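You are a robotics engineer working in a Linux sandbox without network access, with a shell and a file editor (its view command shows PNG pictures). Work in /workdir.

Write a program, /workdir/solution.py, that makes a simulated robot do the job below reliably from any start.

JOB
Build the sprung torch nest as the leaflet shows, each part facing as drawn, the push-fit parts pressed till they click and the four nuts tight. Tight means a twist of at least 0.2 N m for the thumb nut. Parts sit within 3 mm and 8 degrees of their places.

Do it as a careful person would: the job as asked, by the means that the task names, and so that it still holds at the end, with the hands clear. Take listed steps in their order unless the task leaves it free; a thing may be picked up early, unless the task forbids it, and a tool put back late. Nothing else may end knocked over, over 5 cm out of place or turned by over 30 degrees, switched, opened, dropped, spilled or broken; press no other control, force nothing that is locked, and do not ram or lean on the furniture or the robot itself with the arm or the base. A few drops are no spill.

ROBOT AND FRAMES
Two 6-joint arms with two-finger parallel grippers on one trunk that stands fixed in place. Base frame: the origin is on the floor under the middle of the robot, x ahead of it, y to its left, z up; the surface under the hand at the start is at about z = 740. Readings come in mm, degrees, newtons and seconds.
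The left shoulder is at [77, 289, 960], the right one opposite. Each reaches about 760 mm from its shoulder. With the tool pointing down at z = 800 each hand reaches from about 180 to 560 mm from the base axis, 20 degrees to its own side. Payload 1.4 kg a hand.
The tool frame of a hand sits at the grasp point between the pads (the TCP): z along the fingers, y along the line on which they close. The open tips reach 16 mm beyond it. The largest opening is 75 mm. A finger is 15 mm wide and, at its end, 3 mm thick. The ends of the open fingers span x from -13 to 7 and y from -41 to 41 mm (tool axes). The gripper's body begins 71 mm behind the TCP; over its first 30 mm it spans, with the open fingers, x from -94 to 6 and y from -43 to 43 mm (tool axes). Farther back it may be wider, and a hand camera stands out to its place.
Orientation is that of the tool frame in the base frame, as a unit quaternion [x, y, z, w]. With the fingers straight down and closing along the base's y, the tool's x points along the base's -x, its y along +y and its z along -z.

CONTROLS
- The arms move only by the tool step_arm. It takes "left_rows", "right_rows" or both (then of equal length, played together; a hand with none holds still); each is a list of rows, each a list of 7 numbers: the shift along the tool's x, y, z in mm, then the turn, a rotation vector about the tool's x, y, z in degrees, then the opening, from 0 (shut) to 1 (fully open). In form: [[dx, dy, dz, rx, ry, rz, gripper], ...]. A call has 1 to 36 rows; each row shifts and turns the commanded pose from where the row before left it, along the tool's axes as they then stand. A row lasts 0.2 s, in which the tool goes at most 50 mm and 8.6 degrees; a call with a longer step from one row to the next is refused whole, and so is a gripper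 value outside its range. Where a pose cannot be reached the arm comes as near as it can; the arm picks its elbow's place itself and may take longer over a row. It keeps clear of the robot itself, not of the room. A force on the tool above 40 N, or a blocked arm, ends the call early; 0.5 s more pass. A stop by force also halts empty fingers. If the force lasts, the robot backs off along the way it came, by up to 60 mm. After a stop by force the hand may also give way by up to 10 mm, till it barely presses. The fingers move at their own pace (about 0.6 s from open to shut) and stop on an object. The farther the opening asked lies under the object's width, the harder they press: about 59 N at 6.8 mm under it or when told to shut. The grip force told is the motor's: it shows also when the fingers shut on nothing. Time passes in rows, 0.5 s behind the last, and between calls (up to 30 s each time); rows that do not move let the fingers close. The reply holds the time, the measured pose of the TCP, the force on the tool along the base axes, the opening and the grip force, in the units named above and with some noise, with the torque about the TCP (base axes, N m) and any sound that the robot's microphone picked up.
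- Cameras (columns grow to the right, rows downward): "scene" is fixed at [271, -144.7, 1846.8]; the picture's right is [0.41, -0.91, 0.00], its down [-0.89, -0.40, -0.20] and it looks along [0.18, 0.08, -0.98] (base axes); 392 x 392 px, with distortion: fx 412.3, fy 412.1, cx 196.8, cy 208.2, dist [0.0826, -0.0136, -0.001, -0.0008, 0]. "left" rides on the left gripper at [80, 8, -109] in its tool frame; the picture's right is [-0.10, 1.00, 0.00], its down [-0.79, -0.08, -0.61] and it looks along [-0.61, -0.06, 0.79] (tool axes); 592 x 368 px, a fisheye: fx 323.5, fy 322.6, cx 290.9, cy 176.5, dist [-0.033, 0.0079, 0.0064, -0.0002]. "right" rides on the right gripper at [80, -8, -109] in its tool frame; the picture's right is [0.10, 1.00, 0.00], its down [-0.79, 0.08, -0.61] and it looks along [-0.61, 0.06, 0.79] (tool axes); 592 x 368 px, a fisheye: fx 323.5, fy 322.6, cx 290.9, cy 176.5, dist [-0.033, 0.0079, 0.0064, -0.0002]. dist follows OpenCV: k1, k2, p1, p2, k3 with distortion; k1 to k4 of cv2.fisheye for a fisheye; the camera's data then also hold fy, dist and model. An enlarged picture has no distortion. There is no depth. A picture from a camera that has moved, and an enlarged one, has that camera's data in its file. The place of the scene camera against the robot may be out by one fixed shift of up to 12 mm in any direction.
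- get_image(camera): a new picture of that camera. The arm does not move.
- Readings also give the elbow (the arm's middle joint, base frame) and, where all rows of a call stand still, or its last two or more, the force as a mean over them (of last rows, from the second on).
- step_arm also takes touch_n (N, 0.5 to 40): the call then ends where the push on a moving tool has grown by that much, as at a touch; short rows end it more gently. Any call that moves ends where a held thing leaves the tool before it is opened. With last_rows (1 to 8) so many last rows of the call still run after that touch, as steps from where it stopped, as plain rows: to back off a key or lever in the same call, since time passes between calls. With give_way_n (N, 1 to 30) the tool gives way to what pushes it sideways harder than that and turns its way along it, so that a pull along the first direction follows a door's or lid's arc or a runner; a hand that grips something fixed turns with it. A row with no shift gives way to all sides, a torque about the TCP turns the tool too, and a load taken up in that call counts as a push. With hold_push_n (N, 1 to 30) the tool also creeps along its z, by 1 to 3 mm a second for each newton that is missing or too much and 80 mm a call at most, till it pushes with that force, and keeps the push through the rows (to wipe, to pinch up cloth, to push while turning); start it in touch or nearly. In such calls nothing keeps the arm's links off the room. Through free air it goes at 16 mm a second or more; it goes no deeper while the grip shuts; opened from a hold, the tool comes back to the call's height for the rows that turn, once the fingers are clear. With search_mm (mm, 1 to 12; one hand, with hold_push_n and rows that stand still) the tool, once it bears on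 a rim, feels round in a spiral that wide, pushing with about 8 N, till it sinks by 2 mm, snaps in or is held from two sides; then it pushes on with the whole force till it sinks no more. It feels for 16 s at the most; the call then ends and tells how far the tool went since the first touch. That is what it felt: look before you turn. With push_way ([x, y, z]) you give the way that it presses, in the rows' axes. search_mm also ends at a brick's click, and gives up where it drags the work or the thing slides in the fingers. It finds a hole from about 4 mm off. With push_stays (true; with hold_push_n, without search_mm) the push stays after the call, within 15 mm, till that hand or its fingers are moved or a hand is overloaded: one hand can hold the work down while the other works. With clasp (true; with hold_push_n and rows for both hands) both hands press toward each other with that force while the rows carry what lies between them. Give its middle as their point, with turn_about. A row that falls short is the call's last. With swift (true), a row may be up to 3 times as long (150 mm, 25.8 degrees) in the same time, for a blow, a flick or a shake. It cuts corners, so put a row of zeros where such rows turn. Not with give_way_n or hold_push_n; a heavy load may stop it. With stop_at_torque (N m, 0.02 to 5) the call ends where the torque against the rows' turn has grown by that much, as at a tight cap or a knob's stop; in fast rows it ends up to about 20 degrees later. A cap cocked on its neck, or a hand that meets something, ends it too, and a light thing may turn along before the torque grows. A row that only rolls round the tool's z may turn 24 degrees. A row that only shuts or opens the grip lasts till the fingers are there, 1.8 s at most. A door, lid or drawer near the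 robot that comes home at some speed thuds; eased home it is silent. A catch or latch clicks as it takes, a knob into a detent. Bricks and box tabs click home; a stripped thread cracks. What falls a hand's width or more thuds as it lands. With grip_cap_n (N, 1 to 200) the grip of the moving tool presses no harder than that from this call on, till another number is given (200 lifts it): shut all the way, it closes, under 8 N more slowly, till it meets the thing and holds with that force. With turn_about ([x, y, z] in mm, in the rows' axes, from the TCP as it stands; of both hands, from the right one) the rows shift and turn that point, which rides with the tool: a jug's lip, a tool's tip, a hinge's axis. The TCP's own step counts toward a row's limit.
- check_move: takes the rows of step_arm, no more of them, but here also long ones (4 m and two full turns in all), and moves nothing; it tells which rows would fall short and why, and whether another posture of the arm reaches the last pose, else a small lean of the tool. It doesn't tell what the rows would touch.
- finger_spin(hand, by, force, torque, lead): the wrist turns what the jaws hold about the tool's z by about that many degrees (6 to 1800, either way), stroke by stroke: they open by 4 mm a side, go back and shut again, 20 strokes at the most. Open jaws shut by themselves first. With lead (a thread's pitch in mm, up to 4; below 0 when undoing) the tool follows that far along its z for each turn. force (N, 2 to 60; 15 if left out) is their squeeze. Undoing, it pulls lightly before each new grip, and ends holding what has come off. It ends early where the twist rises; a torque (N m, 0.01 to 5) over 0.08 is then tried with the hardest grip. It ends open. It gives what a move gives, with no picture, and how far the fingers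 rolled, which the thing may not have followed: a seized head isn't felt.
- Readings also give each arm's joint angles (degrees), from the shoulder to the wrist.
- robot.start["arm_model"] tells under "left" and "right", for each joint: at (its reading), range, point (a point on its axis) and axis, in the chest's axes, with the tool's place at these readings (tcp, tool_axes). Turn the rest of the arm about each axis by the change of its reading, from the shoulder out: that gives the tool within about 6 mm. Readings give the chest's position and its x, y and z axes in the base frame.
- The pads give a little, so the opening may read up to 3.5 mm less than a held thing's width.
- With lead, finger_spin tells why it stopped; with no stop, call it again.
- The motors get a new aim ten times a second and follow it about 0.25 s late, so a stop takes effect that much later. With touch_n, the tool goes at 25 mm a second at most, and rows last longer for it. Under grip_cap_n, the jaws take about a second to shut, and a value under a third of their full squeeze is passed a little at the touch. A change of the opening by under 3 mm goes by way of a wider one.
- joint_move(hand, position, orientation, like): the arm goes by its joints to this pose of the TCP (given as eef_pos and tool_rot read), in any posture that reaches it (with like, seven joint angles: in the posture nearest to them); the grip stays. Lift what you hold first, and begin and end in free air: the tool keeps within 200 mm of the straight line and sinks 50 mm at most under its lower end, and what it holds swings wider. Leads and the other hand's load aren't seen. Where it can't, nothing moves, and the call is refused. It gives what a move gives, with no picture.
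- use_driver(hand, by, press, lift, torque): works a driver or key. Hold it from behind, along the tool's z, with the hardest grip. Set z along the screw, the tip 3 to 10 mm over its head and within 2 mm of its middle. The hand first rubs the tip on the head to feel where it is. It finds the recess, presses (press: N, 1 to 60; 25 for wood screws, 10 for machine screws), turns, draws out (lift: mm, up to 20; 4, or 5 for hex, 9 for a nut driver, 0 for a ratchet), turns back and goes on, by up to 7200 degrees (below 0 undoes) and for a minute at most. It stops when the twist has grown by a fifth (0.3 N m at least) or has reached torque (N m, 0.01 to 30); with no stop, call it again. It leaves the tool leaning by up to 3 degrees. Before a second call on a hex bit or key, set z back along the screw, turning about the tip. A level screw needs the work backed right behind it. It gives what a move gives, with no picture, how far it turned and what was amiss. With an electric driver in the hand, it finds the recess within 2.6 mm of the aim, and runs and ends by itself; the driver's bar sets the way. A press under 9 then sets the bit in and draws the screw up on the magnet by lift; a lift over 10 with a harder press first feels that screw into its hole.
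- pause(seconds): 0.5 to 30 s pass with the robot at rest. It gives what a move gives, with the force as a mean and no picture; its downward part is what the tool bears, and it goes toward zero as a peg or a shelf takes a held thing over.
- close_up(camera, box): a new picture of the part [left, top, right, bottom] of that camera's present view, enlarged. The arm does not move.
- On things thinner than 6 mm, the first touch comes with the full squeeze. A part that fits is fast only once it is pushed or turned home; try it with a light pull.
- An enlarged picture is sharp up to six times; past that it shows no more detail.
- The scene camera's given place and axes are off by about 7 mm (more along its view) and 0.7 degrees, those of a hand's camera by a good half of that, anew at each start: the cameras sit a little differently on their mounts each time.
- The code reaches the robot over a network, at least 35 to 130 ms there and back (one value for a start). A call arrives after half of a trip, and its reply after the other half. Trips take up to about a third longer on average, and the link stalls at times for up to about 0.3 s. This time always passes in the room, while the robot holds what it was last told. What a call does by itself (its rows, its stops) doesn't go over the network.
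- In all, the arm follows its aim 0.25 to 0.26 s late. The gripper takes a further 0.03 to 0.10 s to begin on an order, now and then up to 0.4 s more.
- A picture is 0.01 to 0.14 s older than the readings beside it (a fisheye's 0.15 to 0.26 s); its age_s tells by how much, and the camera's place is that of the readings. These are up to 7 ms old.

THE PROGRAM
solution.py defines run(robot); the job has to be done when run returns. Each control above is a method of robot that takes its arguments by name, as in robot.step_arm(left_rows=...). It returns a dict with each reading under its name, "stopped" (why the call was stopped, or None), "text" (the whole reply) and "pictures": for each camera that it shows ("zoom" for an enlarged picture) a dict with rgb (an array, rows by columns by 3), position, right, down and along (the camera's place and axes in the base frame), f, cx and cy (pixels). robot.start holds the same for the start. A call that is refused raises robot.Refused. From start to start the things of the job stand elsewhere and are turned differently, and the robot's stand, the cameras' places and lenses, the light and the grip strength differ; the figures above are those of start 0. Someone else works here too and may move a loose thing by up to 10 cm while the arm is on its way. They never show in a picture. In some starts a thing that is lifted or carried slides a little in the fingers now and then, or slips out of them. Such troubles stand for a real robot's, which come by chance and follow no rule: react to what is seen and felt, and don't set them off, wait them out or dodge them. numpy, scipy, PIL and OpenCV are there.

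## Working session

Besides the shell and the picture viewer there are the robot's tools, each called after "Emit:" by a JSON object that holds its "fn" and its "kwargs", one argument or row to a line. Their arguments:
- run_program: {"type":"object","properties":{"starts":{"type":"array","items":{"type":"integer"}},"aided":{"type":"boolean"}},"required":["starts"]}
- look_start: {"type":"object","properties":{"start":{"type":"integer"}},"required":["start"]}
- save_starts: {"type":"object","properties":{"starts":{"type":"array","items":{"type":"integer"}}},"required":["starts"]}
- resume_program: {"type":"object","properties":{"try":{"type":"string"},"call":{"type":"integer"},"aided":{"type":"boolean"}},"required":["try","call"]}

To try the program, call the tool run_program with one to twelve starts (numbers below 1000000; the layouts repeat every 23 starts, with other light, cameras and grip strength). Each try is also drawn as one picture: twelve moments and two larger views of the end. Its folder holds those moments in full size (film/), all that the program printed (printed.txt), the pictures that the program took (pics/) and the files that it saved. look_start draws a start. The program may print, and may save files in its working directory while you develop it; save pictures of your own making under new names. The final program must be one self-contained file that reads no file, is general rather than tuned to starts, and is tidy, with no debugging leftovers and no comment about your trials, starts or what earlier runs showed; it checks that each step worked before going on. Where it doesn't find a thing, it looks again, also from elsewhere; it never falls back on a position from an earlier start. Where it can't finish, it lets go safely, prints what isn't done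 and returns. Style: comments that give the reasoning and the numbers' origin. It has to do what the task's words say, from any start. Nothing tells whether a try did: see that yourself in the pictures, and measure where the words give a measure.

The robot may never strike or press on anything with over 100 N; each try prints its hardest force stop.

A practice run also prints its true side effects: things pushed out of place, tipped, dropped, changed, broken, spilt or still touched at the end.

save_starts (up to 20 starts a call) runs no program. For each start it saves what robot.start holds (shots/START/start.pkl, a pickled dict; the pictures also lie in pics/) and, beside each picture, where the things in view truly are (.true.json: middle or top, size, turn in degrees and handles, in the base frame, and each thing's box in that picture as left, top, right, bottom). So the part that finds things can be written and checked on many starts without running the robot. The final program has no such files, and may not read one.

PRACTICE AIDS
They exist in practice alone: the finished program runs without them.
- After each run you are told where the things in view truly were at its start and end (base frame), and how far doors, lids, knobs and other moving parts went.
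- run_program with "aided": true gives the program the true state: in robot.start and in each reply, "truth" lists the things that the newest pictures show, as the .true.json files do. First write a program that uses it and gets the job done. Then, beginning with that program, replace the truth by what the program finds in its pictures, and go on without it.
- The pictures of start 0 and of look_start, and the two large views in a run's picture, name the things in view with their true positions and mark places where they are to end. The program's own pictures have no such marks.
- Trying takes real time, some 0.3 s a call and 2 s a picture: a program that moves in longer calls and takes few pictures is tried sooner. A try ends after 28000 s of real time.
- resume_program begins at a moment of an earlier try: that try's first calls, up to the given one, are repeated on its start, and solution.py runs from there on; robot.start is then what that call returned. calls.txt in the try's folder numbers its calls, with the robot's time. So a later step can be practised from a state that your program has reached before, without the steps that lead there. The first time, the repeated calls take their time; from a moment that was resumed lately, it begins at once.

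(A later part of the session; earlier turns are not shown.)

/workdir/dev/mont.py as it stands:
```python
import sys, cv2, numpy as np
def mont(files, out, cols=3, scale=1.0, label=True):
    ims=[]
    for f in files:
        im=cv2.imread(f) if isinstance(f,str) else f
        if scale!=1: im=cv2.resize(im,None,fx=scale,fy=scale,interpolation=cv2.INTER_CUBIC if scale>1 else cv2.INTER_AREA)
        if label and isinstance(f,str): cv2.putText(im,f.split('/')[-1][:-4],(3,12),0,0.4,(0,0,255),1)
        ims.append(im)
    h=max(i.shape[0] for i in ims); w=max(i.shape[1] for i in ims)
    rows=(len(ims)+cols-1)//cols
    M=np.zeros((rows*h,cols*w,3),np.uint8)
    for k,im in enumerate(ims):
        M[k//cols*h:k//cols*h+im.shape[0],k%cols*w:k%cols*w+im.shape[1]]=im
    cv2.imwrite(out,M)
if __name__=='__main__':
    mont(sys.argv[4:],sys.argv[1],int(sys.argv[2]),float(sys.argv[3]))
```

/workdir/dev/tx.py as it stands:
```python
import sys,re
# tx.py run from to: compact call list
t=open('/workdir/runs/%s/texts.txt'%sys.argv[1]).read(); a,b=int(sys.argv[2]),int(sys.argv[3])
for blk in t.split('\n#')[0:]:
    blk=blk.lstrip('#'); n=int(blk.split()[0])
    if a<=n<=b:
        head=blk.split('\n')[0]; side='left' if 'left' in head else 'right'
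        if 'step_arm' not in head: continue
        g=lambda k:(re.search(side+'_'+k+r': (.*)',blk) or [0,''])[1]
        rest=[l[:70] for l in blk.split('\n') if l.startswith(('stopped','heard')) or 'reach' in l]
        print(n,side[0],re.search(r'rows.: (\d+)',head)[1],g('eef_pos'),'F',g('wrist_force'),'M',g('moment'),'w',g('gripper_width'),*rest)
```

```bash
cd /workdir; sed -n 1,110p src/40_kin.py; grep -n "def hand_points" -A32 src/20_shape.py
```

```text
# ---------------------------------------------------------------- arm geometry

def spin(axis, a):
    """Rotation matrices about one coordinate axis for an array of angles."""
    i, j = (axis + 1) % 3, (axis + 2) % 3
    R = np.zeros(np.shape(a) + (3, 3))
    R[..., axis, axis] = 1
    R[..., i, i] = R[..., j, j] = np.cos(a)
    R[..., j, i] = np.sin(a)
    R[..., i, j] = -R[..., j, i]
    return R


class Links:
    """An arm in closed form, with its lengths taken from the robot's own arm model. The joints are
    swivel, shoulder, elbow (0 when straight), wrist pitch, wrist yaw and roll, in radians."""
    # The stated ranges (the bent forearm moves two of them by 14 degrees) less 4 degrees for friction.
    # The swivel stays over the bench; the elbow is neither straight nor folded against the trunk.
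    LOW = np.radians([-75, -60, 10, -70, -84, -114])
    HIGH = np.radians([75, 110, 135, 98, 84, 114])

    def __init__(self, model, chest):
        P = np.array(model["point"])[[0, 1, 3, 4, 5, 6]] + chest
        A = unit(np.array(model["axis"])[[0, 1, 3, 4, 5, 6]])
        self.foot = np.r_[P[0, :2], P[1, 2]]
        wrist = P[5] + A[5] * ((P[4] - P[5]) @ A[5])        # where the last two axes cross

        def across(v):
            return norm(v - A[1] * (v @ A[1]))
        self.lengths = np.array([across(P[1] - self.foot), across(P[2] - P[1]), across(P[3] - P[2]), across(wrist - P[3])])
        self.tcp = np.array(model["tool_axes"]) @ (np.array(model["tcp"]) + chest - wrist)

    def chain(self, q):
        """The tool's pose and its Jacobian (mm and radians a radian, base axes)."""
        swivel = spin(2, q[0])
        slopes = np.r_[math.pi / 2, np.cumsum(q[1:4])]
        P = self.foot + np.cumsum(self.lengths[:, None] * np.c_[np.sin(slopes), np.zeros(4), np.cos(slopes)], 0) @ swivel.T
        pitched = swivel @ spin(1, slopes[3])
        R = pitched @ spin(0, q[4]) @ spin(2, q[5])
        p = P[3] + R @ self.tcp
        axes = np.array([UP, *[swivel[:, 1]] * 3, pitched[:, 0], R[:, 2]])
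        return pose(p, R), np.vstack([np.cross(axes, p - np.array([self.foot, *P, P[3]])).T, axes.T])

    def solve(self, T):
        """Joints for an array of poses; out of reach, the elbow comes out negative."""
        W = T[..., :3, 3] - T[..., :3, :3] @ self.tcp - self.foot
        swivel = np.arctan2(W[..., 1], W[..., 0])
        Q = spin(2, -swivel) @ T[..., :3, :3]
        slope = np.arctan2(Q[..., 0, 2], Q[..., 2, 2]) % (2 * math.pi)
        l0, l1, l2, l3 = self.lengths
        r, z = np.hypot(W[..., 0], W[..., 1]) - l0 - l3 * np.sin(slope), W[..., 2] - l3 * np.cos(slope)
        bend = (r * r + z * z - l1 * l1 - l2 * l2) / (2 * l1 * l2)
        elbow = np.arccos(np.clip(bend, -1, 1))
        shoulder = np.arctan2(r, z) - np.arctan2(l2 * np.sin(elbow), l1 + l2 * np.cos(elbow))
        return np.stack([swivel, shoulder, np.where(bend > 1, 1 - bend, elbow), slope - shoulder - elbow,
                         -np.arcsin(np.clip(Q[..., 1, 2], -1, 1)), np.arctan2(Q[..., 1, 0], Q[..., 1, 1])], -1)

    @classmethod
    def room(cls, q):
        """Degrees left to the nearest joint limit."""
        return np.degrees(np.minimum(q - cls.LOW, cls.HIGH - q).min(-1))

    @classmethod
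    def confine(cls, q):
        """The nearest joints within range. Where the elbow can stretch no more, the hand stays short but keeps its lean."""
        lack, slack = cls.LOW[2] - np.clip(q[..., 2:3], 0, cls.LOW[2]), np.radians([3, 3, 0, 3, 3, 3])
        return np.clip(q - lack * [0, 0.5, 0, 0.5, 0, 0], cls.LOW - slack, cls.HIGH + slack)


class Belief:
    """A Kalman filter for where the hands truly are. Each arm has 24 unknowns: joint offsets, sag
    of the three pitch joints, a shift of the whole arm, the camera's seat, and a remainder that
    holds only near the present posture. The last three unknowns are the nest base's place."""
    OFFSET, SAG, SHIFT, SEAT, REST = slice(0, 6), slice(6, 9), slice(9, 12), slice(12, 18), slice(18, 24)
    SPREAD = np.r_[np.radians([0.5, 0.7, 0.7, 3, 2, 2, 0.5, 0.5, 0.5]), [12] * 3,
                   [5] * 3, np.radians([0.3] * 3), [1.0] * 3, np.radians([0.2] * 3)]
    LOOSE = np.array([60.0, 60.0, 0.3])        # how little is known of a base that is newly found

    def __init__(self):
        self.x = np.zeros(51)
        self.P = np.diag(np.r_[self.SPREAD, self.SPREAD, self.LOOSE] ** 2)

    def base(self, x=None):
        x = self.x if x is None else x
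        return pose((x[48], x[49], TABLE), yaw=math.degrees(x[50]))

    def put_base(self, B, spread):
        self.x[48:] = B[0, 3], B[1, 3], math.radians(yaw_of(B))
        self.P[48:], self.P[:, 48:] = 0, 0
        self.P[48:, 48:] = np.diag(np.square(spread))

    def loosen(self, mm, degrees):
        """The base may have been pushed by about so much."""
        self.P[48:, 48:] += np.diag([mm, mm, math.radians(degrees)]) ** 2

    def fade(self, arm, angle):
        """The remainder is forgotten as the joints travel; 0.6 rad is about a hand's width of travel.
        Even the least move stirs the play in the gears."""
        i = np.arange(18, 24) + arm.first
        keep = 0.85 * math.exp(-angle / 0.6)
        self.x[i] *= keep
        self.P[i] *= keep
        self.P[:, i] *= keep
        self.P[i, i] += (1 - keep ** 2) * self.SPREAD[self.REST] ** 2

    def learn(self, predict, fit, gate=40.0):
        """Takes in a fit whose pose predict(x) should give. False if it is too unlikely."""
        x = self.x.copy()
        noise = np.linalg.inv(fit.info + np.eye(6) * 1e-4) + np.diag([0.1] * 3 + [5e-4] * 3) ** 2
        for _ in range(3):
139:def hand_points(width, side):
140-    """Points on the hand's outside in the tool frame, to keep it off things."""
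141-    P = []
142-    for z in np.r_[16:-12:-4, -12:-65:-6.5]:
143-        back = np.interp(z, (-64, -48, -12, 16), (-92, -60, -29.5, -6.5))
144-        thick = np.interp(z, (-64, -48, -12, 16), (24, 22.2, 7.3, 2.5))
145-        P += [(x, s * (width / 2 + t), z) for x in np.linspace(7, back, 3 + int(-back / 12)) for s in (-1, 1)
146-              for t in np.linspace(0, thick, 2 + int(thick / 10))]
147-    across = np.linspace(-43, 43, 13)                       # the body, as the task gives it
148-    P += [(x, y, -71) for x in np.linspace(-94, 6, 9) for y in across]
149-    P += [(x, y, z) for x in (-94, 6) for y in across for z in (-81, -91, -101)]
150-    P += [(50 * math.cos(a) - 44, 50 * math.sin(a), z) for a in np.arange(12) * math.pi / 6 for z in range(-120, -290, -32)]
151-    # The camera is a box of 20 by 20 by 24 mm behind its lens, on a thin strut.
152-    y = 8 if side == "left" else -8
153-    P += [(80 + 0.79 * up + 0.61 * back, y + aside, 0.61 * up - 0.79 * back - 109) for up in (-10, 0, 10) for aside in (-11, 0, 11) for back in (0, 12, 24)]
154-    P += [(x, y + aside, -113) for x in range(6, 80, 8) for aside in (-6, 6)]
155-    return np.array(P, np.float32)
```

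```bash
cd /workdir; awk '/leg plate/{f=1} f' runs/052_start65/out.txt | grep -v "^\[.*\] \(tube\|ring\|sensor\|limit\|stop\|red\|blue\|thumb\|guide\|stock\)" | cut -c1-190 | head -90
```

```text
[319 589s r690 c64] leg plate left [375. 175.] (647,175) h0 t35 q[-14  65  43  37  -8 -11] (370,178) h-30 t35 q[-21  20 131  -6   5   9]
[321 596s r695 c64] locate plate [0.75 0.76 0.35 0.36 0.28] [ 0.12  1.02 -1.16] z -1.2 yaw -89 lean 0.5
[325 601s r700 c64] in hand plate 0.72 [ 1.  -0.2 -0.5 -0.1  0.5 -0.1]
[325 601s r700 c65]   at grasp [-1.2  0.6 -0.2  0.  -0.2  0.1] [0.56 0.93 0.87]
[327 604s r703 c65]   width 32.9 (np.float64(33.4), np.float64(33.4))
Trouble with the plate: stopped in row 10 (left hand): the held thing left the tool; the commanded pose is now the measured one
[358 658s r754 c65] nest 0.78 [ 1.  -1.5 -2.1 -0.  -0.2 -0.1]
[358 658s r760 c71]   way thumb nut [ 780. -340.] inf 0 thumb nut 0
[360 668s r767 c71] locate thumb nut [0.96] [12.5  -8.39 -0.49] z -0.5 yaw 0 lean 0.3
Trouble with the plate: the thumb nut lies out of reach
[362 674s r772 c73]   way thumb nut [ 792.5  -348.39] inf 0 thumb nut 0
Trouble with the plate: the thumb nut lies out of reach
[364 678s r777 c74]   way thumb nut [ 792.5  -348.39] inf 0 thumb nut 0
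Trouble with the plate: the thumb nut lies out of reach
[366 682s r781 c76]   way thumb nut [ 792.5  -348.39] inf 0 thumb nut 0
Trouble with the plate: the thumb nut lies out of reach
[368 686s r785 c77]   way thumb nut [ 792.5  -348.39] inf 0 thumb nut 0
[368 686s r786 c78]   way guide bush [ 332. -364.] 3.1 3.9 guide bush 3.9
[368 686s r787 c79] leg plate left [375. 175.] (647,174) h-0 t35 q[-14  66  43  37  -8 -10] (370,178) h-30 t35 q[-21  20 131  -6   5   9]
[370 694s r793 c79] locate plate [0.77 0.76 0.23 0.31 0.3 ] [ 1.18 -0.02 -1.56] z -1.6 yaw -90 lean 0.4
[374 699s r799 c79] in hand plate 0.73 [-1.2  0.5  0.1 -0.1  0.3  0.2]
[374 699s r799 c79]   at grasp [-3.4 -2.1 -1.2  0.  -0.5 -0.4] [-2.09  2.2   3.02]
[377 702s r803 c80] in hand plate 0.73 [-0.9  0.2 -0.2 -0.1  0.4  0.2]
[377 702s r803 c80]   at grasp [-0.  -1.4 -0.4 -0.   0.1  0.1] [-1.36 -0.22  0.29]
[379 705s r808 c80]   width 32.9 (np.float64(33.4), np.float64(33.4))
[383 716s r824 c80] in hand plate 0.72 [-0.1 -0.2 -1.4 -0.3  0.3  0.2]
[384 718s r826 c80]   put down [ 1.8 -4.1 -1.5 -0.3  0.1  0.4]
[386 720s r830 c80] leg plate left last (368,170) h60 t35 q[-34  33 104  46 -35 -94] (571,-11) h-9 t35 q[-35  63  37  47 -15 -20]
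[388 727s r836 c81] locate plate [0.74 0.55 0.44 0.42 0.5 ] [ 0.65 -0.45  0.37] z 0.4 yaw -120 lean 0.3
[392 732s r841 c81] in hand plate 0.65 [-0.5 -0.3 -0.4 -0.1  0.3  0.4]
[392 732s r841 c81]   at grasp [ 1.   0.2 -0.4 -0.3 -0.1 -0.2] [ 0.26 -0.98 -0.26]
[394 735s r844 c81]   width 51.4 (np.float64(52.0), np.float64(52.0))
[399 745s r858 c81] in hand plate 0.56 [-0.2 -0.  -0.4 -0.2  0.3  0.3]
[399 745s r858 c81] sight 0.0 [0. 0. 0. 0. 0. 0.]
Trouble with the plate: the nest is not where it was
Trouble while clearing up: there is no room to put down the plate
Trouble while clearing up: there is no room to put down the plate
Trouble while clearing up: there is no room to put down the plate
[402 748s r862 c83] leg plate left last (368,171) h60 t35 q[-34  33 104  45 -35 -93] (571,-11) h-9 t35 q[-35  63  37  47 -15 -20]
[404 756s r870 c83] locate plate [0.   0.   0.   0.01 0.  ] [33.55 49.35  9.74] z 9.7 yaw -123 lean 1.1
Trouble with the plate: the plate is not where it should be
Trouble while clearing up: there is no room to put down the plate
Trouble while clearing up: there is no room to put down the plate
Trouble while clearing up: there is no room to put down the plate
Traceback (most recent call last):
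  File "solution.py", line 9, in run
    job.install(kind,seat); save(job,kind.name)
    ~~~~~~~~~~~^^^^^^^^^^^
  File "/workdir/dev/../src/80_work.py", line 430, in install
    raise Trouble(f"many tries did not fit the {kind.name}")
core.Trouble: many tries did not fit the plate
Trouble while clearing up: there is no room to put down the plate
Trouble while clearing up: there is no room to put down the plate
Trouble while clearing up: there is no room to put down the plate
[410 762s r873 c83] END ['plate', 'guide bush', 'guide bush', 'guide bush', 'guide bush', 'thumb nut', 'thumb nut', 'thumb nut', 'thumb nut', 'sensor', 'ring', 'tube']
```

View /workdir/runs/052_start58/film.png

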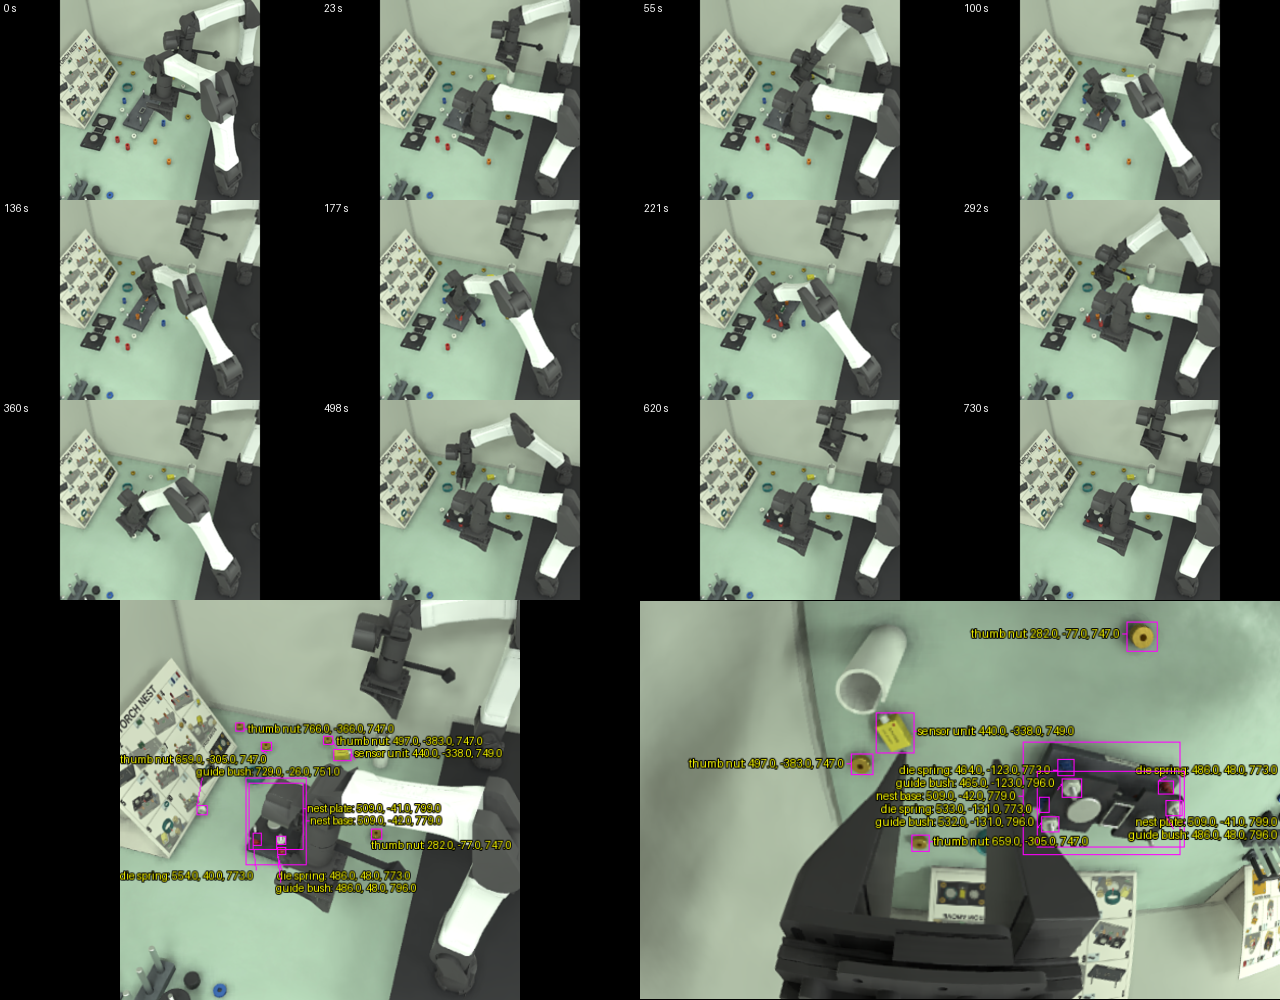

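```bash
cd /workdir; grep -E "leg |way |Trouble|stock|heard|locate guide|guide bush \[" runs/052_start58/out.txt | cut -c1-420 | head -60; grep -n "heard" runs/052_start58/texts.txt | head -20; ls runs/052_start58/dbg | tail; ls runs/052_start65/dbg | tail -8; ls runs/052_start58/film
```

```text
[22 36s r57 c10] guide bush [(0.78, 0.84, array([ 552., -304.])), (0.82, 0.83, array([616., -20.])), (0.84, 0.79, array([500., 116.])), (0.8, 0.78, array([ 356., -280.])), (0.51, 0.58, array([736., 120.])), (0.46, 0.47, array([ 744., -272.])), (0.23, 0.43, array([288., 428.])), (0.53, 0.38, array([736., -44.])), (0.43, 0.38, array([736., -28.])), (0.38, 0.37, array([ 740., -132.])), (0.51, 0.37, array([ 828., -416.])
[22 36s r57 c10] stock [('plate', array([669.59, 127.92])), ('tube', array([ 328., -340.])), ('ring', array([ 648., -184.])), ('sensor', array([ 448., -336.])), ('limit switch', array([ 460., -212.])), ('stop buffer', array([392., 112.])), ('stop buffer', array([304., 196.])), ('red spring', array([504., 180.])), ('red spring', array([564., 156.])), ('blue spring', array([624., -80.])), ('blue spring', array([388.,  
[22 36s r59 c11]   way thumb nut [ 756. -360.] 4.5 5.7 thumb nut 5.7
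[22 36s r60 c12] leg limit switch right last (456,-213) h10 t25 q[ 12  34 101  22   0   3] (508,-43) h33 t25 q[29 51 63 42 -3 -2]
[24 50s r70 c13] leg limit switch right last (462,-215) h-1 t25 q[12 34 99 23  4 14] (510,-45) h83 t25 q[ 26  57  51  59 -22 -53]
[37 77s r99 c14]   heard: snap
[40 80s r102 c14] leg stop buffer left last (389,114) h-30 t25 q[-29  29 110  15   3   1] (514,13) h-27 t25 q[-32  55  56  44   0  -4]
[54 111s r135 c15]   heard: snap
[57 115s r138 c16] leg stop buffer left last (302,192) h60 t30 q[-33  21 123  38 -28 -93] (501,-90) h-37 t30 q[-41  65  39  46   0  -4]
[74 149s r178 c17]   heard: snap
[77 152s r181 c17] leg red spring left last (560,157) h-10 t25 q[-16  53  64  37   0  -5] (485,50) h-27 t25 q[-30  45  74  35   1  -3]
[100 187s r230 c20] leg red spring left last (499,181) h-10 t30 q[-15  39  93  18   0  -4] (551,43) h-27 t30 q[-27  55  57  38   2   0]
[127 226s r290 c23] leg blue spring right last (385,-2) h40 t25 q[42 39 91 26  0  3] (464,-123) h23 t25 q[23 37 90 29 -1  1]
[151 266s r349 c26] leg blue spring right last (619,-83) h30 t35 q[20 66 42 38 -7 -7] (529,-132) h23 t35 q[19 42 85 20 -4 -2]
[174 303s r405 c29] leg plate left last (663,128) h1 t40 q[-18  70  37  34 -10 -15] (505,-40) h-7 t40 q[-41  50  64  31 -19 -27]
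[207 355s r473 c32] leg guide bush left last (497,117) h-20 t25 q[-22  44  81  30   1  -2] (485,50) h-27 t25 q[-30  43  71  41   1  -3]
[209 360s r478 c33] locate guide bush [0.94] [-0.63 -4.   -1.08] z -1.1 yaw 0 lean 0.3
[226 387s r524 c35]   SEATED guide bush [-0.5  0.6 -1.6 -0.1  0.1  0. ] []
[232 392s r532 c36] leg guide bush right last (550,-304) h-0 t18 q[-1 54 62 48 -2  0] (465,-122) h23 t18 q[23 39 77 47 -1  2]
[235 400s r539 c36] locate guide bush [0.89] [ 1.94 -0.45 -1.75] z -1.7 yaw 0 lean 0.2
[257 436s r612 c37]   SEATED guide bush [-0.2 -1.  -1.4 -0.2 -0.1 -0.6] []
[263 441s r620 c38] leg guide bush right last (358,-280) h10 t0 q[  4  33 101  48  -1  -5] (535,-132) h-87 t0 q[ 14  58  42  81  -2 103]
[265 446s r625 c38] locate guide bush [0.9] [ 3.09 -1.21 -1.27] z -1.3 yaw 0 lean 0.1
[305 513s r766 c41]   SEATED guide bush [-3.9 -2.2 26.1  1.4  0.6 -0.9] []
Trouble with the guide bush: the guide bush is not where it should be
[355 597s r863 c49] guide bush [(0.75, 0.83, array([616., -20.])), (0.43, 0.67, array([732.,  72.])), (0.52, 0.58, array([736., 132.])), (0.46, 0.57, array([732., 104.])), (0.44, 0.46, array([ 740., -268.])), (0.24, 0.44, array([280., 428.])), (0.47, 0.39, array([736., -44.])), (0.42, 0.37, array([ 740., -128.])), (0.65, 0.35, array([ 828., -408.])), (0.44, 0.33, array([ 376., -404.])), (0.38, 0.32, array([ 208., -40
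[355 597s r863 c49] stock [('plate', array([0., 0.])), ('limit switch', array([0., 0.])), ('stop buffer', array([-52.,   0.])), ('stop buffer', array([52.,  0.])), ('red spring', array([-86.,  34.])), ('red spring', array([-86., -34.])), ('blue spring', array([86., 34.])), ('blue spring', array([ 86., -34.])), ('guide bush', array([-86., -34.])), ('guide bush', array([ 86., -34.])), ('tube', array([ 332., -336.])), (
[355 597s r864 c50]   way guide bush [616. -20.] 3.6 3.7 guide bush 3.7
[355 597s r864 c50]   way guide bush [ 828. -408.] inf 0 guide bush 0
[357 607s r873 c51] locate guide bush [0.16 0.15 0.2  0.15 0.4 ] [-72.7   43.65   3.23] z 3.2 yaw 0 lean 1.7
Trouble with the guide bush: the guide bush lies out of reach
[359 612s r878 c52]   way guide bush [616. -20.] 3.6 3.7 guide bush 3.7
[359 612s r878 c52]   way guide bush [ 755.3  -364.35] 3.3 0 guide bush 0
Trouble with the guide bush: the guide bush lies out of reach
[361 616s r881 c53]   way guide bush [616. -20.] 3.6 3.7 guide bush 3.7
[361 616s r881 c53]   way guide bush [ 755.3  -364.35] 3.3 0 guide bush 0
Trouble with the guide bush: the guide bush lies out of reach
[363 620s r885 c54]   way guide bush [616. -20.] 3.6 3.7 guide bush 3.7
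[363 620s r885 c54]   way guide bush [ 755.3  -364.35] 3.3 0 guide bush 0
Trouble with the guide bush: the guide bush lies out of reach
[365 624s r889 c55]   way guide bush [616. -20.] 3.6 3.7 guide bush 3.7
[365 624s r889 c55]   way guide bush [ 755.3  -364.35] 3.3 0 guide bush 0
[365 624s r890 c57] leg guide bush right [ 550. -225.] (613,-27) h70 t45 q[ 20  73  30  45 -33 -38] (542,-226) h10 t45 q[  8  41 100  -4  -2   1]
[367 631s r896 c57] locate guide bush [0.9] [-0.17  0.52 -1.78] z -1.8 yaw 0 lean 0.6
[383 651s r920 c58] leg guide bush right last (546,-227) h10 t25 q[ 8 48 73 35 -1  0] (534,-129) h23 t25 q[19 46 66 44 -2 -1]
[385 655s r924 c58] locate guide bush [0.9] [-0.05  1.48 -1.84] z -1.8 yaw -60 lean 0.2
[412 701s r1028 c59]   SEATED guide bush [-0.6 -0.4 -2.6  0.2 -0.  -0.7] []
Trouble with the guide bush: the guide bush lies out of reach
Trouble with the guide bush: the guide bush lies out of reach
Trouble with the guide bush: the guide bush lies out of reach
Trouble with the guide bush: the guide bush lies out of reach
Trouble with the guide bush: the guide bush lies out of reach
Trouble with the guide bush: the guide bush lies out of reach
Trouble with the guide bush: the guide bush lies out of reach
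    raise Trouble(f"many tries did not fit the {kind.name}")
core.Trouble: many tries did not fit the guide bush
497:heard: snap
785:heard: snap
1099:heard: snap
0399_hand.jpg
0399_hand.pkl
0399_sight.jpg
0399_sight.pkl
0399_sightz.jpg
0418_examine.jpg
0418_examine.pkl
0418_sight.jpg
0418_sight.pkl
0418_sightz.jpg
0392_hand.pkl
0399_hand.jpg
0399_hand.pkl
0399_sight.jpg
0399_sight.pkl
0399_sightz.jpg
0404_locate.jpg
0404_locate.pkl
00_0s.png
01_23s.png
02_55s.png
03_100s.png
04_136s.png
05_177s.png
06_221s.png
07_292s.png
08_360s.png
09_498s.png
10_620s.png
11_730s.png
```

```bash
cd /workdir/dev; python3 lg.py 052_start58 263 330 | cut -c1-170; cd ..; python3 - <<'E'
import sys,glob; sys.path.insert(0,'dev')
from mont import mont
import cv2
fs=sorted(f for f in glob.glob('runs/052_start58/dbg/*hand.jpg') if 270<=int(f.split('/')[-1][:4])<=310)
ims=[cv2.resize(cv2.imread(f),(368,368)) for f in fs]
for im,f in zip(ims,fs): cv2.putText(im,f[-13:-9],(3,15),0,0.5,(0,0,255))
mont(ims,'v/a.png',4)
mont(['runs/052_start65/dbg/0399_hand.jpg','runs/052_start65/dbg/0399_sight.jpg'],'v/b.png',2,1.3)
E
```

```text
 E0.86/z-0.3
263 441s guide bush right last (358,-280) h10 t0 (535,-132) h-87 t0 | L0.90 s0.60/7.9 (4.7,1.0,c11.3,3°) (-0.5,-2.7,c7.9,1°) peck (-1.5,0.7,c-1.2,2°) harder (1.0,1.2,c-6.
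Trouble with the guide bush: the guide bush is not where it should be
Trouble with the guide bush: the guide bush lies out of reach
Trouble with the guide bush: the guide bush lies out of reach
Trouble with the guide bush: the guide bush lies out of reach
Trouble with the guide bush: the guide bush lies out of reach
Trouble with the guide bush: the guide bush lies out of reach
Trouble with the guide bush: the guide bush lies out of reach
Trouble with the guide bush: the guide bush lies out of reach
Trouble with the guide bush: the guide bush lies out of reach
Trouble with the guide bush: the guide bush lies out of reach
Trouble with the guide bush: the guide bush lies out of reach
Trouble with the guide bush: the guide bush lies out of reach
Traceback (most recent call last):
core.Trouble: many tries did not fit the guide bush
```

View /workdir/v/a.png

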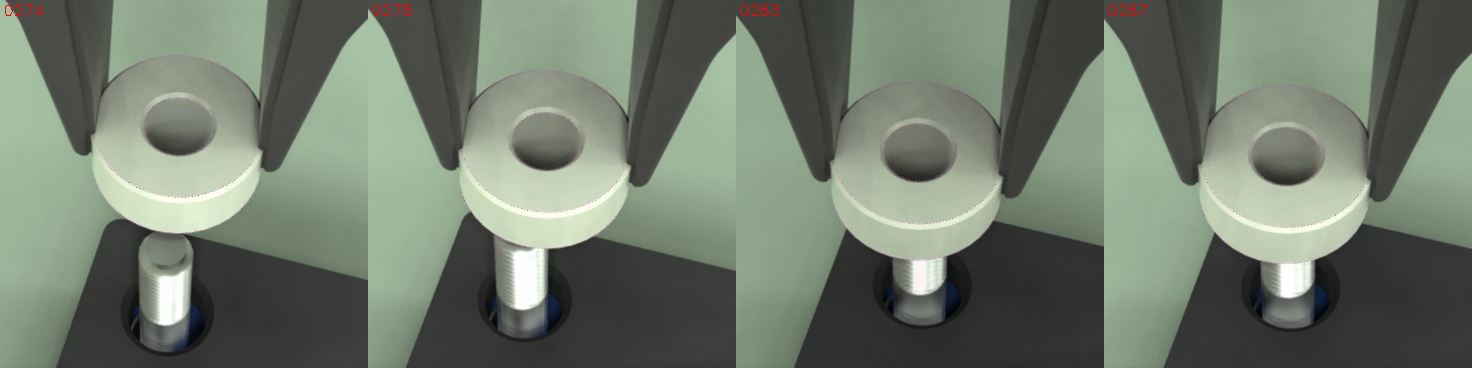

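View /workdir/v/b.png

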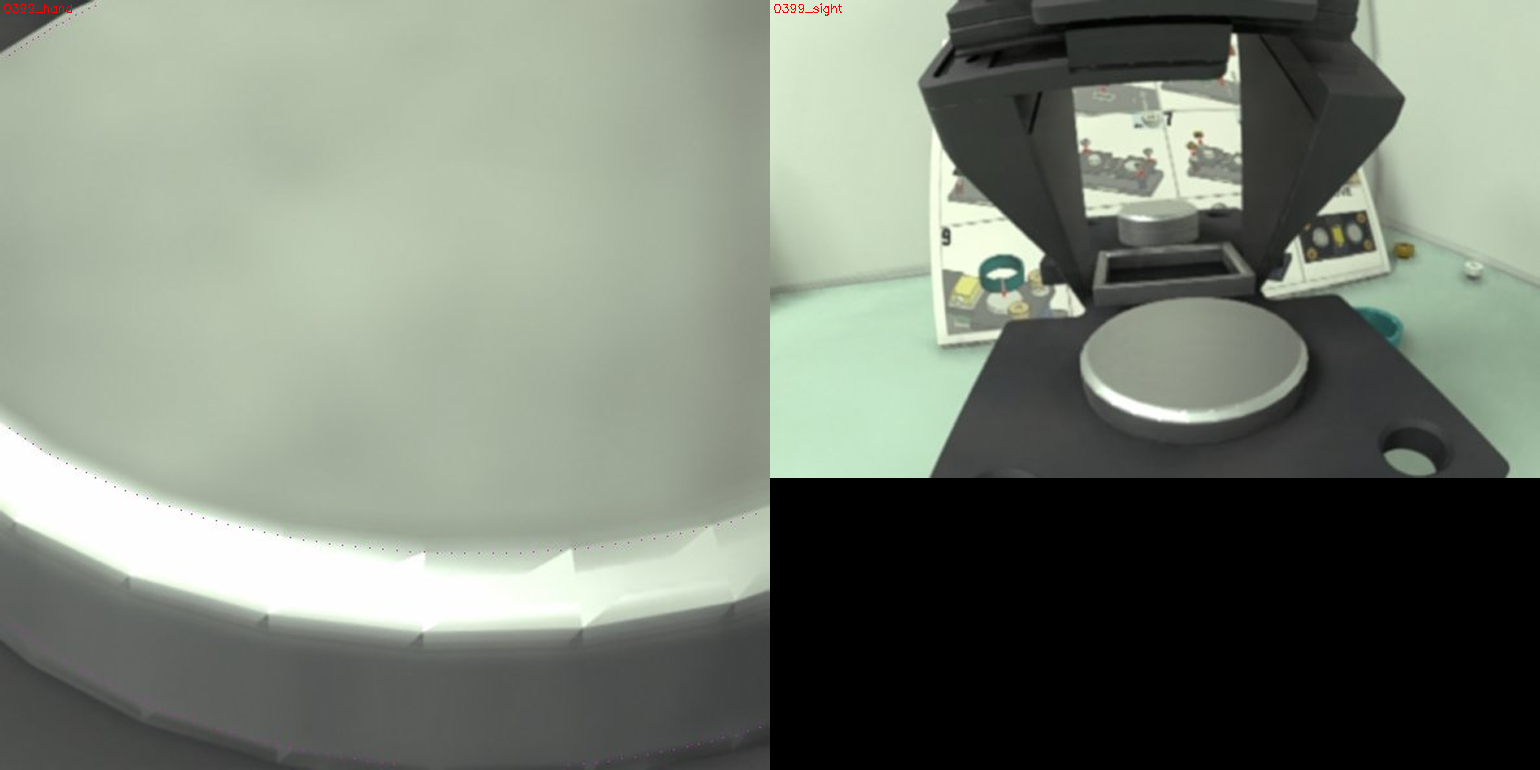

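```bash
cd /workdir; awk '/^\[26[3-9]|^\[2[7-9][0-9]|^\[3[01][0-9]/' runs/052_start58/out.txt | cut -c1-170; grep "leg plate" runs/052_start*/out.txt runs/042_start*/out.txt | cut -c1-200; cd dev; python3 tx.py 052_start58 288 308 | cut -c1-260
```

```text
[263 441s r620 c38] sight 0.7 [ 0.8 -0.4  0.7 -0.4 -0.  -0.1]
[263 441s r620 c38]   surprise 4 [ 0.  -0.  -0.1 -0.1 -0.  -0. ]
[263 441s r620 c38] examine guide bush 0.86 [-0.5  0.4 -0.3  0.1  0.1  0. ]
[263 441s r620 c38] leg guide bush right last (358,-280) h10 t0 q[  4  33 101  48  -1  -5] (535,-132) h-87 t0 q[ 14  58  42  81  -2 103]
[265 446s r625 c38] locate guide bush [0.9] [ 3.09 -1.21 -1.27] z -1.3 yaw 0 lean 0.1
[269 451s r629 c39] in hand guide bush 0.87 [-0.2 -1.1 -0.1 -0.1  0.1 -0. ]
[269 451s r629 c39]   at grasp [-2.1  0.4 -0.6  0.1 -0.1  0.1] [0.39 2.09 0.61]
[270 452s r630 c39]   width 20.0 (np.float64(22.0), np.float64(22.0))
[274 460s r642 c39] in hand guide bush 0.93 [-0.3  0.4  0.4  0.5  0.1  0. ]
[274 460s r642 c39] sight 0.6 [ 4.7  1.1 -6.3  3.8 -4.6  2.3]
[274 460s r642 c39]   surprise 387 [ 1.9 -0.1 -1.6  1.1 -1.6  0.9]
[274 460s r642 c39]   seen [ 4.7  1.  41.6 -1.6  2.9 -0.7] clear 11.3 []
[278 465s r649 c39] in hand guide bush 0.93 [-0.3  0.1 -0.1 -0.3  0.3  0. ]
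[278 465s r649 c40] sight 0.88 [ 0.1 -0.9 -0.  -0.9 -0.1 -0.1]
[278 465s r649 c40]   surprise 6 [-0.  -0.2  0.1 -0.7 -0.1 -0.3]
[278 465s r649 c40]   seen [-0.5 -2.7 38.2  0.3 -0.4 -0.2] clear 7.9 []
[278 465s r649 c40]   peck
[283 475s r673 c40] in hand guide bush 0.92 [-0.  -0.  -0.  -0.1 -0.   0. ]
[283 475s r674 c40] sight 0.85 [ 0.3 -0.4 -0.5 -0.5  0.2 -0.2]
[283 475s r674 c40]   surprise 2 [-0.3  0.   0.4 -0.4  0.2 -0.3]
[283 475s r674 c40]   seen [-1.5  0.7 29.1  1.  -1.3  0.1] clear -1.2 []
[283 475s r674 c40]   harder
[287 478s r684 c40] in hand guide bush 0.92 [ 0.  -0.   0.  -0.  -0.1  0. ]
[287 478s r685 c41] sight 0.62 [-2.9  3.2  1.9  0.9 -1.1 -2.3]
[287 478s r685 c41]   surprise 216 [ 0.5  0.5 -0.8  0.3 -1.  -0.3]
[287 478s r685 c41]   seen [ 1.   1.2 24.   0.6 -1.5  2.4] clear -6.3 []
[288 481s r692 c41]   down [-0.2  1.3 24.8  0.9  0.6  0.1] [2.6, -0.6, 12.9] []
[293 490s r716 c41]   wriggled 7 [-2.9 -0.  27.3  1.2  0.9 -0.4] [-1.5, -1.1, 3.6]
[298 500s r738 c41]   wriggled 10 [-3.6 -0.7 27.7  1.4  0.9 -0.6] [0.3, -0.3, 4.7]
[303 510s r760 c41]   wriggled 13 [-5.2 -1.6 28.1  1.7  0.9 -0.9] [5.4, 1.5, 4.5]
[304 511s r763 c41]   pressed 7 [-4.6 -1.9 27.1  1.5  0.7 -0.9] [-2.5, -0.2, 7.0] []
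[305 513s r766 c41]   pressed 12 [-3.9 -2.2 26.1  1.4  0.6 -0.9] [-2.6, -0.8, 10.9] []
[305 513s r766 c41]   SEATED guide bush [-3.9 -2.2 26.1  1.4  0.6 -0.9] []
[311 518s r776 c41] sight 0.86 [-1.2 -1.8  1.4 -1.4  1.1  0.4]
[311 518s r776 c41]   surprise 26 [-1.4 -0.3  1.5 -0.7  1.1 -0.3]
[311 518s r776 c41] examine guide bush 0.27 [-3.4  2.  -3.7 -0.2 -0.3 -0. ]
[315 525s r784 c42] sight 0.81 [ 1.9 -1.5  0.1 -0.5  0.1  0.3]
[315 525s r784 c42]   surprise 10 [ 0. -0. -0. -0.  0.  0.]
[315 525s r784 c42] examine guide bush 0.3 [-3.3 -0.2  6.5  0.2 -0.2  0. ]
runs/052_start58/out.txt:[174 303s r405 c29] leg plate left last (663,128) h1 t40 q[-18  70  37  34 -10 -15] (505,-40) h-7 t40 q[-41  50  64  31 -19 -27]
runs/052_start59/out.txt:[239 467s r578 c50] leg plate left [300.  25.] (579,157) h1 t25 q[-17  57  56  38  -8 -15] (298,22) h50 t25 q[ -55   38   91   53  -24 -104]
runs/052_start59/out.txt:[258 503s r612 c51] leg plate right last (302,21) h140 t30 q[ 46  45  80  58 -29 -97] (533,-62) h-1 t30 q[29 51 57 45 16 24]
runs/052_start61/out.txt:[322 604s r757 c61] leg plate left [325.  50.] (650,115) h-0 t35 q[-20  65  42  34 -12 -16] (321,46) h40 t35 q[-57  35  99  46 -36 -97]
runs/052_start61/out.txt:[338 637s r791 c62] leg plate right last (320,46) h40 t30 q[53 38 96 22  6 11] (551,-110) h-0 t30 q[23 52 56 49 11 20]
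runs/052_start62/out.txt:[198 332s r468 c36] leg plate left [300.  75.] (591,92) h10 t30 q[-24  63  46  44 -17 -29] (302,79) h-120 t30 q[-35  28 110  37  29  86]
runs/052_start62/out.txt:[214 366s r504 c37] leg plate right last (302,76) h150 t25 q[ 52  53  64  68 -27 -96] (556,-108) h9 t25 q[21 55 51 51  2 13]
runs/052_start63/out.txt:[265 516s r610 c47] leg plate left last (638,216) h-4 t50 q[-11  52  80  -5  -7  -1] (620,-54) h-6 t50 q[-39  69  31  31 -26 -19]
runs/052_start64/out.txt:[248 462s r578 c47] leg plate left [525.  75.] (639,96) h-1 t40 q[-21  67  42  30 -11 -14] (519,72) h30 t40 q[-33  53  67  36 -33 -54]
runs/052_start64/out.txt:[263 490s r608 c48] leg plate right last (517,72) h30 t30 q[41 66 39 40  5 15] (485,-167) h-3 t30 q[20 31 93 24 11 26]
runs/052_start65/out.txt:[319 589s r690 c64] leg plate left [375. 175.] (647,175) h0 t35 q[-14  65  43  37  -8 -11] (370,178) h-30 t35 q[-21  20 131  -6   5   9]
runs/052_start65/out.txt:[368 686s r787 c79] leg plate left [375. 175.] (647,174) h-0 t35 q[-14  66  43  37  -8 -10] (370,178) h-30 t35 q[-21  20 131  -6   5   9]
runs/052_start65/out.txt:[386 720s r830 c80] leg plate left last (368,170) h60 t35 q[-34  33 104  46 -35 -94] (571,-11) h-9 t35 q[-35  63  37  47 -15 -20]
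runs/052_start65/out.txt:[402 748s r862 c83] leg plate left last (368,171) h60 t35 q[-34  33 104  45 -35 -93] (571,-11) h-9 t35 q[-35  63  37  47 -15 -20]
runs/052_start66/out.txt:[203 375s r503 c36] leg plate left last (632,209) h0 t35 q[-11  58  57  25  -8  -6] (529,-60) h-0 t35 q[-42  64  33  50 -24 -33]
runs/052_start67/out.txt:[212 397s r490 c35] leg plate left [350. -25.] (658,194) h6 t40 q[-12  69  39  38 -11 -13] (344,-22) h-30 t40 q[-51  34 108   4 -13 -15]
runs/052_start67/out.txt:[237 439s r533 c36] leg plate right last (341,-19) h-30 t35 q[56 38 92 44 37 88] (613,-66) h38 t35 q[ 22  58  46  40  -7 -10]
runs/052_start68/out.txt:[222 414s r513 c35] leg plate left last (663,208) h-1 t40 q[-10  65  47  30  -9 -10] (545,-58) h-0 t40 q[-41  65  34  50 -27 -36]
runs/042_start46/out.txt:[242 446s r662 c73] leg plate left [375. 100.] (643,126) h-7 t40 q[-18  66  44  31  -7  -8] (372,106) h-60 t40 q[-25  27 122  -2  22  29]
runs/042_start46/out.txt:[260 481s r695 c74] leg plate right last (376,97) h120 t30 q[ 48  58  54  56 -27 -72] (565,-120) h75 t30 q[ 16  56  48  58 -24 -57]
runs/042_start47/out.txt:[226 431s r640 c71] leg plate left [350.  75.] (651,138) h-2 t35 q[-17  67  40  36  -8 -13] (344,75) h-0 t35 q[-46  25 120   6 -24 -41]
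runs/042_start47/out.txt:[248 472s r681 c73] leg plate right last (345,76) h-0 t25 q[55 50 70 48 21 54] (541,-111) h-0 t25 q[22 52 56 52 10 22]
runs/042_start48/out.txt:[475 846s r1106 c145] leg plate left [450. 150.] (697,153) h-1 t50 q[-16  69  44  14 -13  -6] (444,143) h50 t50 q[-37  44  88  40 -52 -81]
runs/042_start48/out.txt:[500 889s r1146 c147] leg plate right last (442,145) h50 t35 q[49 62 50 31 -1  1] (582,-60) h-0 t35 q[28 57 47 41 15 25]
runs/042_start49/out.txt:[223 414s r642 c80] leg plate left [375. 100.] (650,140) h4 t40 q[-17  67  42  34 -14 -17] (372,106) h-60 t40 q[-25  27 123  -3  21  27]
runs/042_start49/out.txt:[244 450s r679 c81] leg plate right last (377,94) h120 t25 q[ 48  58  52  60 -24 -68] (571,-150) h-4 t25 q[18 52 54 49  8 22]
runs/042_start50/out.txt:[267 530s r744 c99] leg plate left [300.  50.] (620,238) h2 t30 q[-7 60 52 39 -3 -7] (299,55) h-80 t30 q[-40  24 120  13  20  36]
runs/042_start50/out.txt:[311 613s r853 c116] leg plate left [300.  50.] (438,80) h-49 t10 q[-30  49  71  52   4  19] (300,50) h-100 t10 q[-48  32 101  41   9  52]
runs/042_start50/out.txt:[353 704s r934 c129] leg plate left [300.  50.] (441,79) h-51 t10 q[-30  49  70  52   5  21] (300,50) h-100 t10 q[-48  32 101  41   9  52]
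runs/042_start50/out.txt:[368 741s r963 c130] leg plate right last (298,47) h80 t30 q[ 53  35 101  18 -14 -25] (563,-66) h-7 t30 q[28 57 47 52 16 30]
runs/042_start50/out.txt:[411 827s r1070 c145] leg plate right last (295,51) h79 t30 q[ 53  35 101  18 -13 -23] (564,-66) h-7 t30 q[27 57 47 52 16 30]
runs/042_start51/out.txt:[253 461s r671 c81] leg plate left [300.  75.] (627,201) h-20 t30 q[-9 64 43 42  5  7] (299,80) h-80 t30 q[-37  22 123  12  19  37]
runs/042_start51/out.txt:[275 499s r710 c83] leg plate right last (296,75) h100 t25 q[ 56  41  86  31 -18 -42] (520,-80) h-1 t25 q[28 47 62 44 10 25]
runs/042_start52/out.txt:[267 508s r722 c86] leg plate left [325.  75.] (643,165) h0 t35 q[-14  67  40  38  -8 -13] (321,71) h40 t35 q[-50  34 101  45 -35 -91]
runs/042_start52/out.txt:[292 552s r770 c88] leg plate right last (319,71) h40 t25 q[57 40 88 24  7 15] (550,-75) h3 t25 q[26 54 51 49 10 21]
runs/042_start53/out.txt:[198 360s r571 c65] leg plate left [375.  75.] (638,92) h-3 t40 q[-21  69  39  37 -11 -16] (368,75) h-0 t40 q[-42  29 117   6 -25 -36]
runs/042_start53/out.txt:[217 396s r606 c66] leg plate right last (369,78) h-0 t18 q[52 54 61 53 14 52] (530,-160) h-2 t18 q[17 47 62 53  5 19]
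runs/042_start54/out.txt:[271 511s r722 c82] leg plate left [400. 100.] (648,165) h2 t40 q[-14  66  44  32  -9 -15] (398,106) h-70 t40 q[-20  32 111  10  31  40]
runs/042_start54/out.txt:[292 550s r762 c85] leg plate right last (397,100) h110 t25 q[ 48  59  52  53 -23 -58] (542,-104) h0 t25 q[24 47 63 42  9 23]
runs/042_start55/out.txt:[295 537s r767 c94] leg plate left [350.  50.] (685,119) h-0 t45 q[-18  76  26  33 -11 -13] (342,51) h-10 t45 q[-49  29 124 -12 -25 -29]
runs/042_start55/out.txt:[314 577s r815 c96] leg plate right last (347,49) h-10 t30 q[57 44 81 39 27 63] (598,-116) h5 t30 q[20 56 48 43  8 14]
runs/042_start56/out.txt:[251 502s r711 c94] leg plate left last (615,201) h8 t35 q[-12  58  58  29  -9 -12] (524,-59) h1 t35 q[-41  65  32  54 -21 -32]
runs/042_start57/out.txt:[220 439s r643 c73] leg plate left last (658,224) h-3 t35 q[-7 65 43 35 -1 -4] (544,-51) h-7 t35 q[-39  63  36  49 -16 -27]
288 r 7 [532.7, -133.5, 841.7] F [2.6, -0.6, 12.9] M [-0.19, 0.1, 0.06] w 20.0
289 r 2 [532.4, -132.7, 843.6] F [-7.7, -1.9, 0.4] M [0.0, -0.02, 0.0] w 20.0
290 r 4 [532.3, -133.8, 842.5] F [-3.0, -0.9, 5.9] M [0.01, -0.06, -0.03] w 20.0
291 r 24 [532.0, -133.4, 842.1] F [-7.4, -1.1, 7.0] M [0.02, 0.01, -0.07] w 20.0
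292 r 1 [532.0, -131.3, 843.8] F [1.8, 0.1, 1.6] M [-0.06, -0.03, 0.03] w 20.0
293 r 3 [531.8, -131.8, 843.2] F [-1.5, -1.1, 3.6] M [0.02, -0.01, 0.02] w 20.0
294 r 1 [532.0, -131.3, 843.9] F [-2.0, -0.8, -0.9] M [-0.04, -0.04, 0.02] w 20.0
295 r 4 [531.2, -131.6, 841.9] F [-0.3, -1.1, 10.4] M [0.04, -0.04, 0.02] w 20.0
296 r 24 [531.2, -132.7, 841.5] F [-8.0, -1.1, 10.4] M [-0.03, -0.07, -0.11] w 20.0
297 r 2 [531.6, -130.6, 843.9] F [2.5, 0.9, 1.7] M [-0.04, -0.05, 0.01] w 20.0
298 r 3 [531.3, -131.4, 843.1] F [0.3, -0.3, 4.7] M [0.0, 0.01, 0.0] w 20.0
299 r 1 [531.0, -129.5, 843.6] F [-6.6, -2.2, -0.2] M [-0.04, -0.05, 0.05] w 20.0
300 r 4 [530.8, -131.2, 841.4] F [2.8, 0.6, 13.2] M [0.0, 0.01, -0.05] w 20.0
301 r 24 [530.1, -131.8, 840.9] F [-5.5, -0.9, 12.0] M [-0.04, -0.01, -0.05] w 20.0
302 r 2 [530.5, -129.2, 843.9] F [6.5, 1.2, 2.8] M [-0.01, 0.02, -0.01] w 20.0
303 r 3 [530.5, -129.9, 843.3] F [5.4, 1.5, 4.5] M [-0.01, -0.02, 0.0] w 20.0
304 r 4 [530.2, -130.4, 842.3] F [-2.5, -0.2, 7.0] M [0.03, -0.02, -0.02] w 20.0
305 r 4 [529.9, -131.0, 841.3] F [-2.6, -0.8, 10.9] M [0.06, -0.07, -0.02] w 20.0
306 r 2 [530.6, -129.1, 843.3] F [-6.5, -1.0, 0.2] M [0.05, -0.02, 0.03] w 20.0
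307 r 1 [530.8, -129.3, 843.7] F [-0.7, 0.0, 0.1] M [0.04, -0.01, -0.01] w 28.2
308 r 5 [530.1, -129.3, 854.9] F [11.1, 3.2, 0.3] M [0.03, 0.07, 0.04] w 36.0
```

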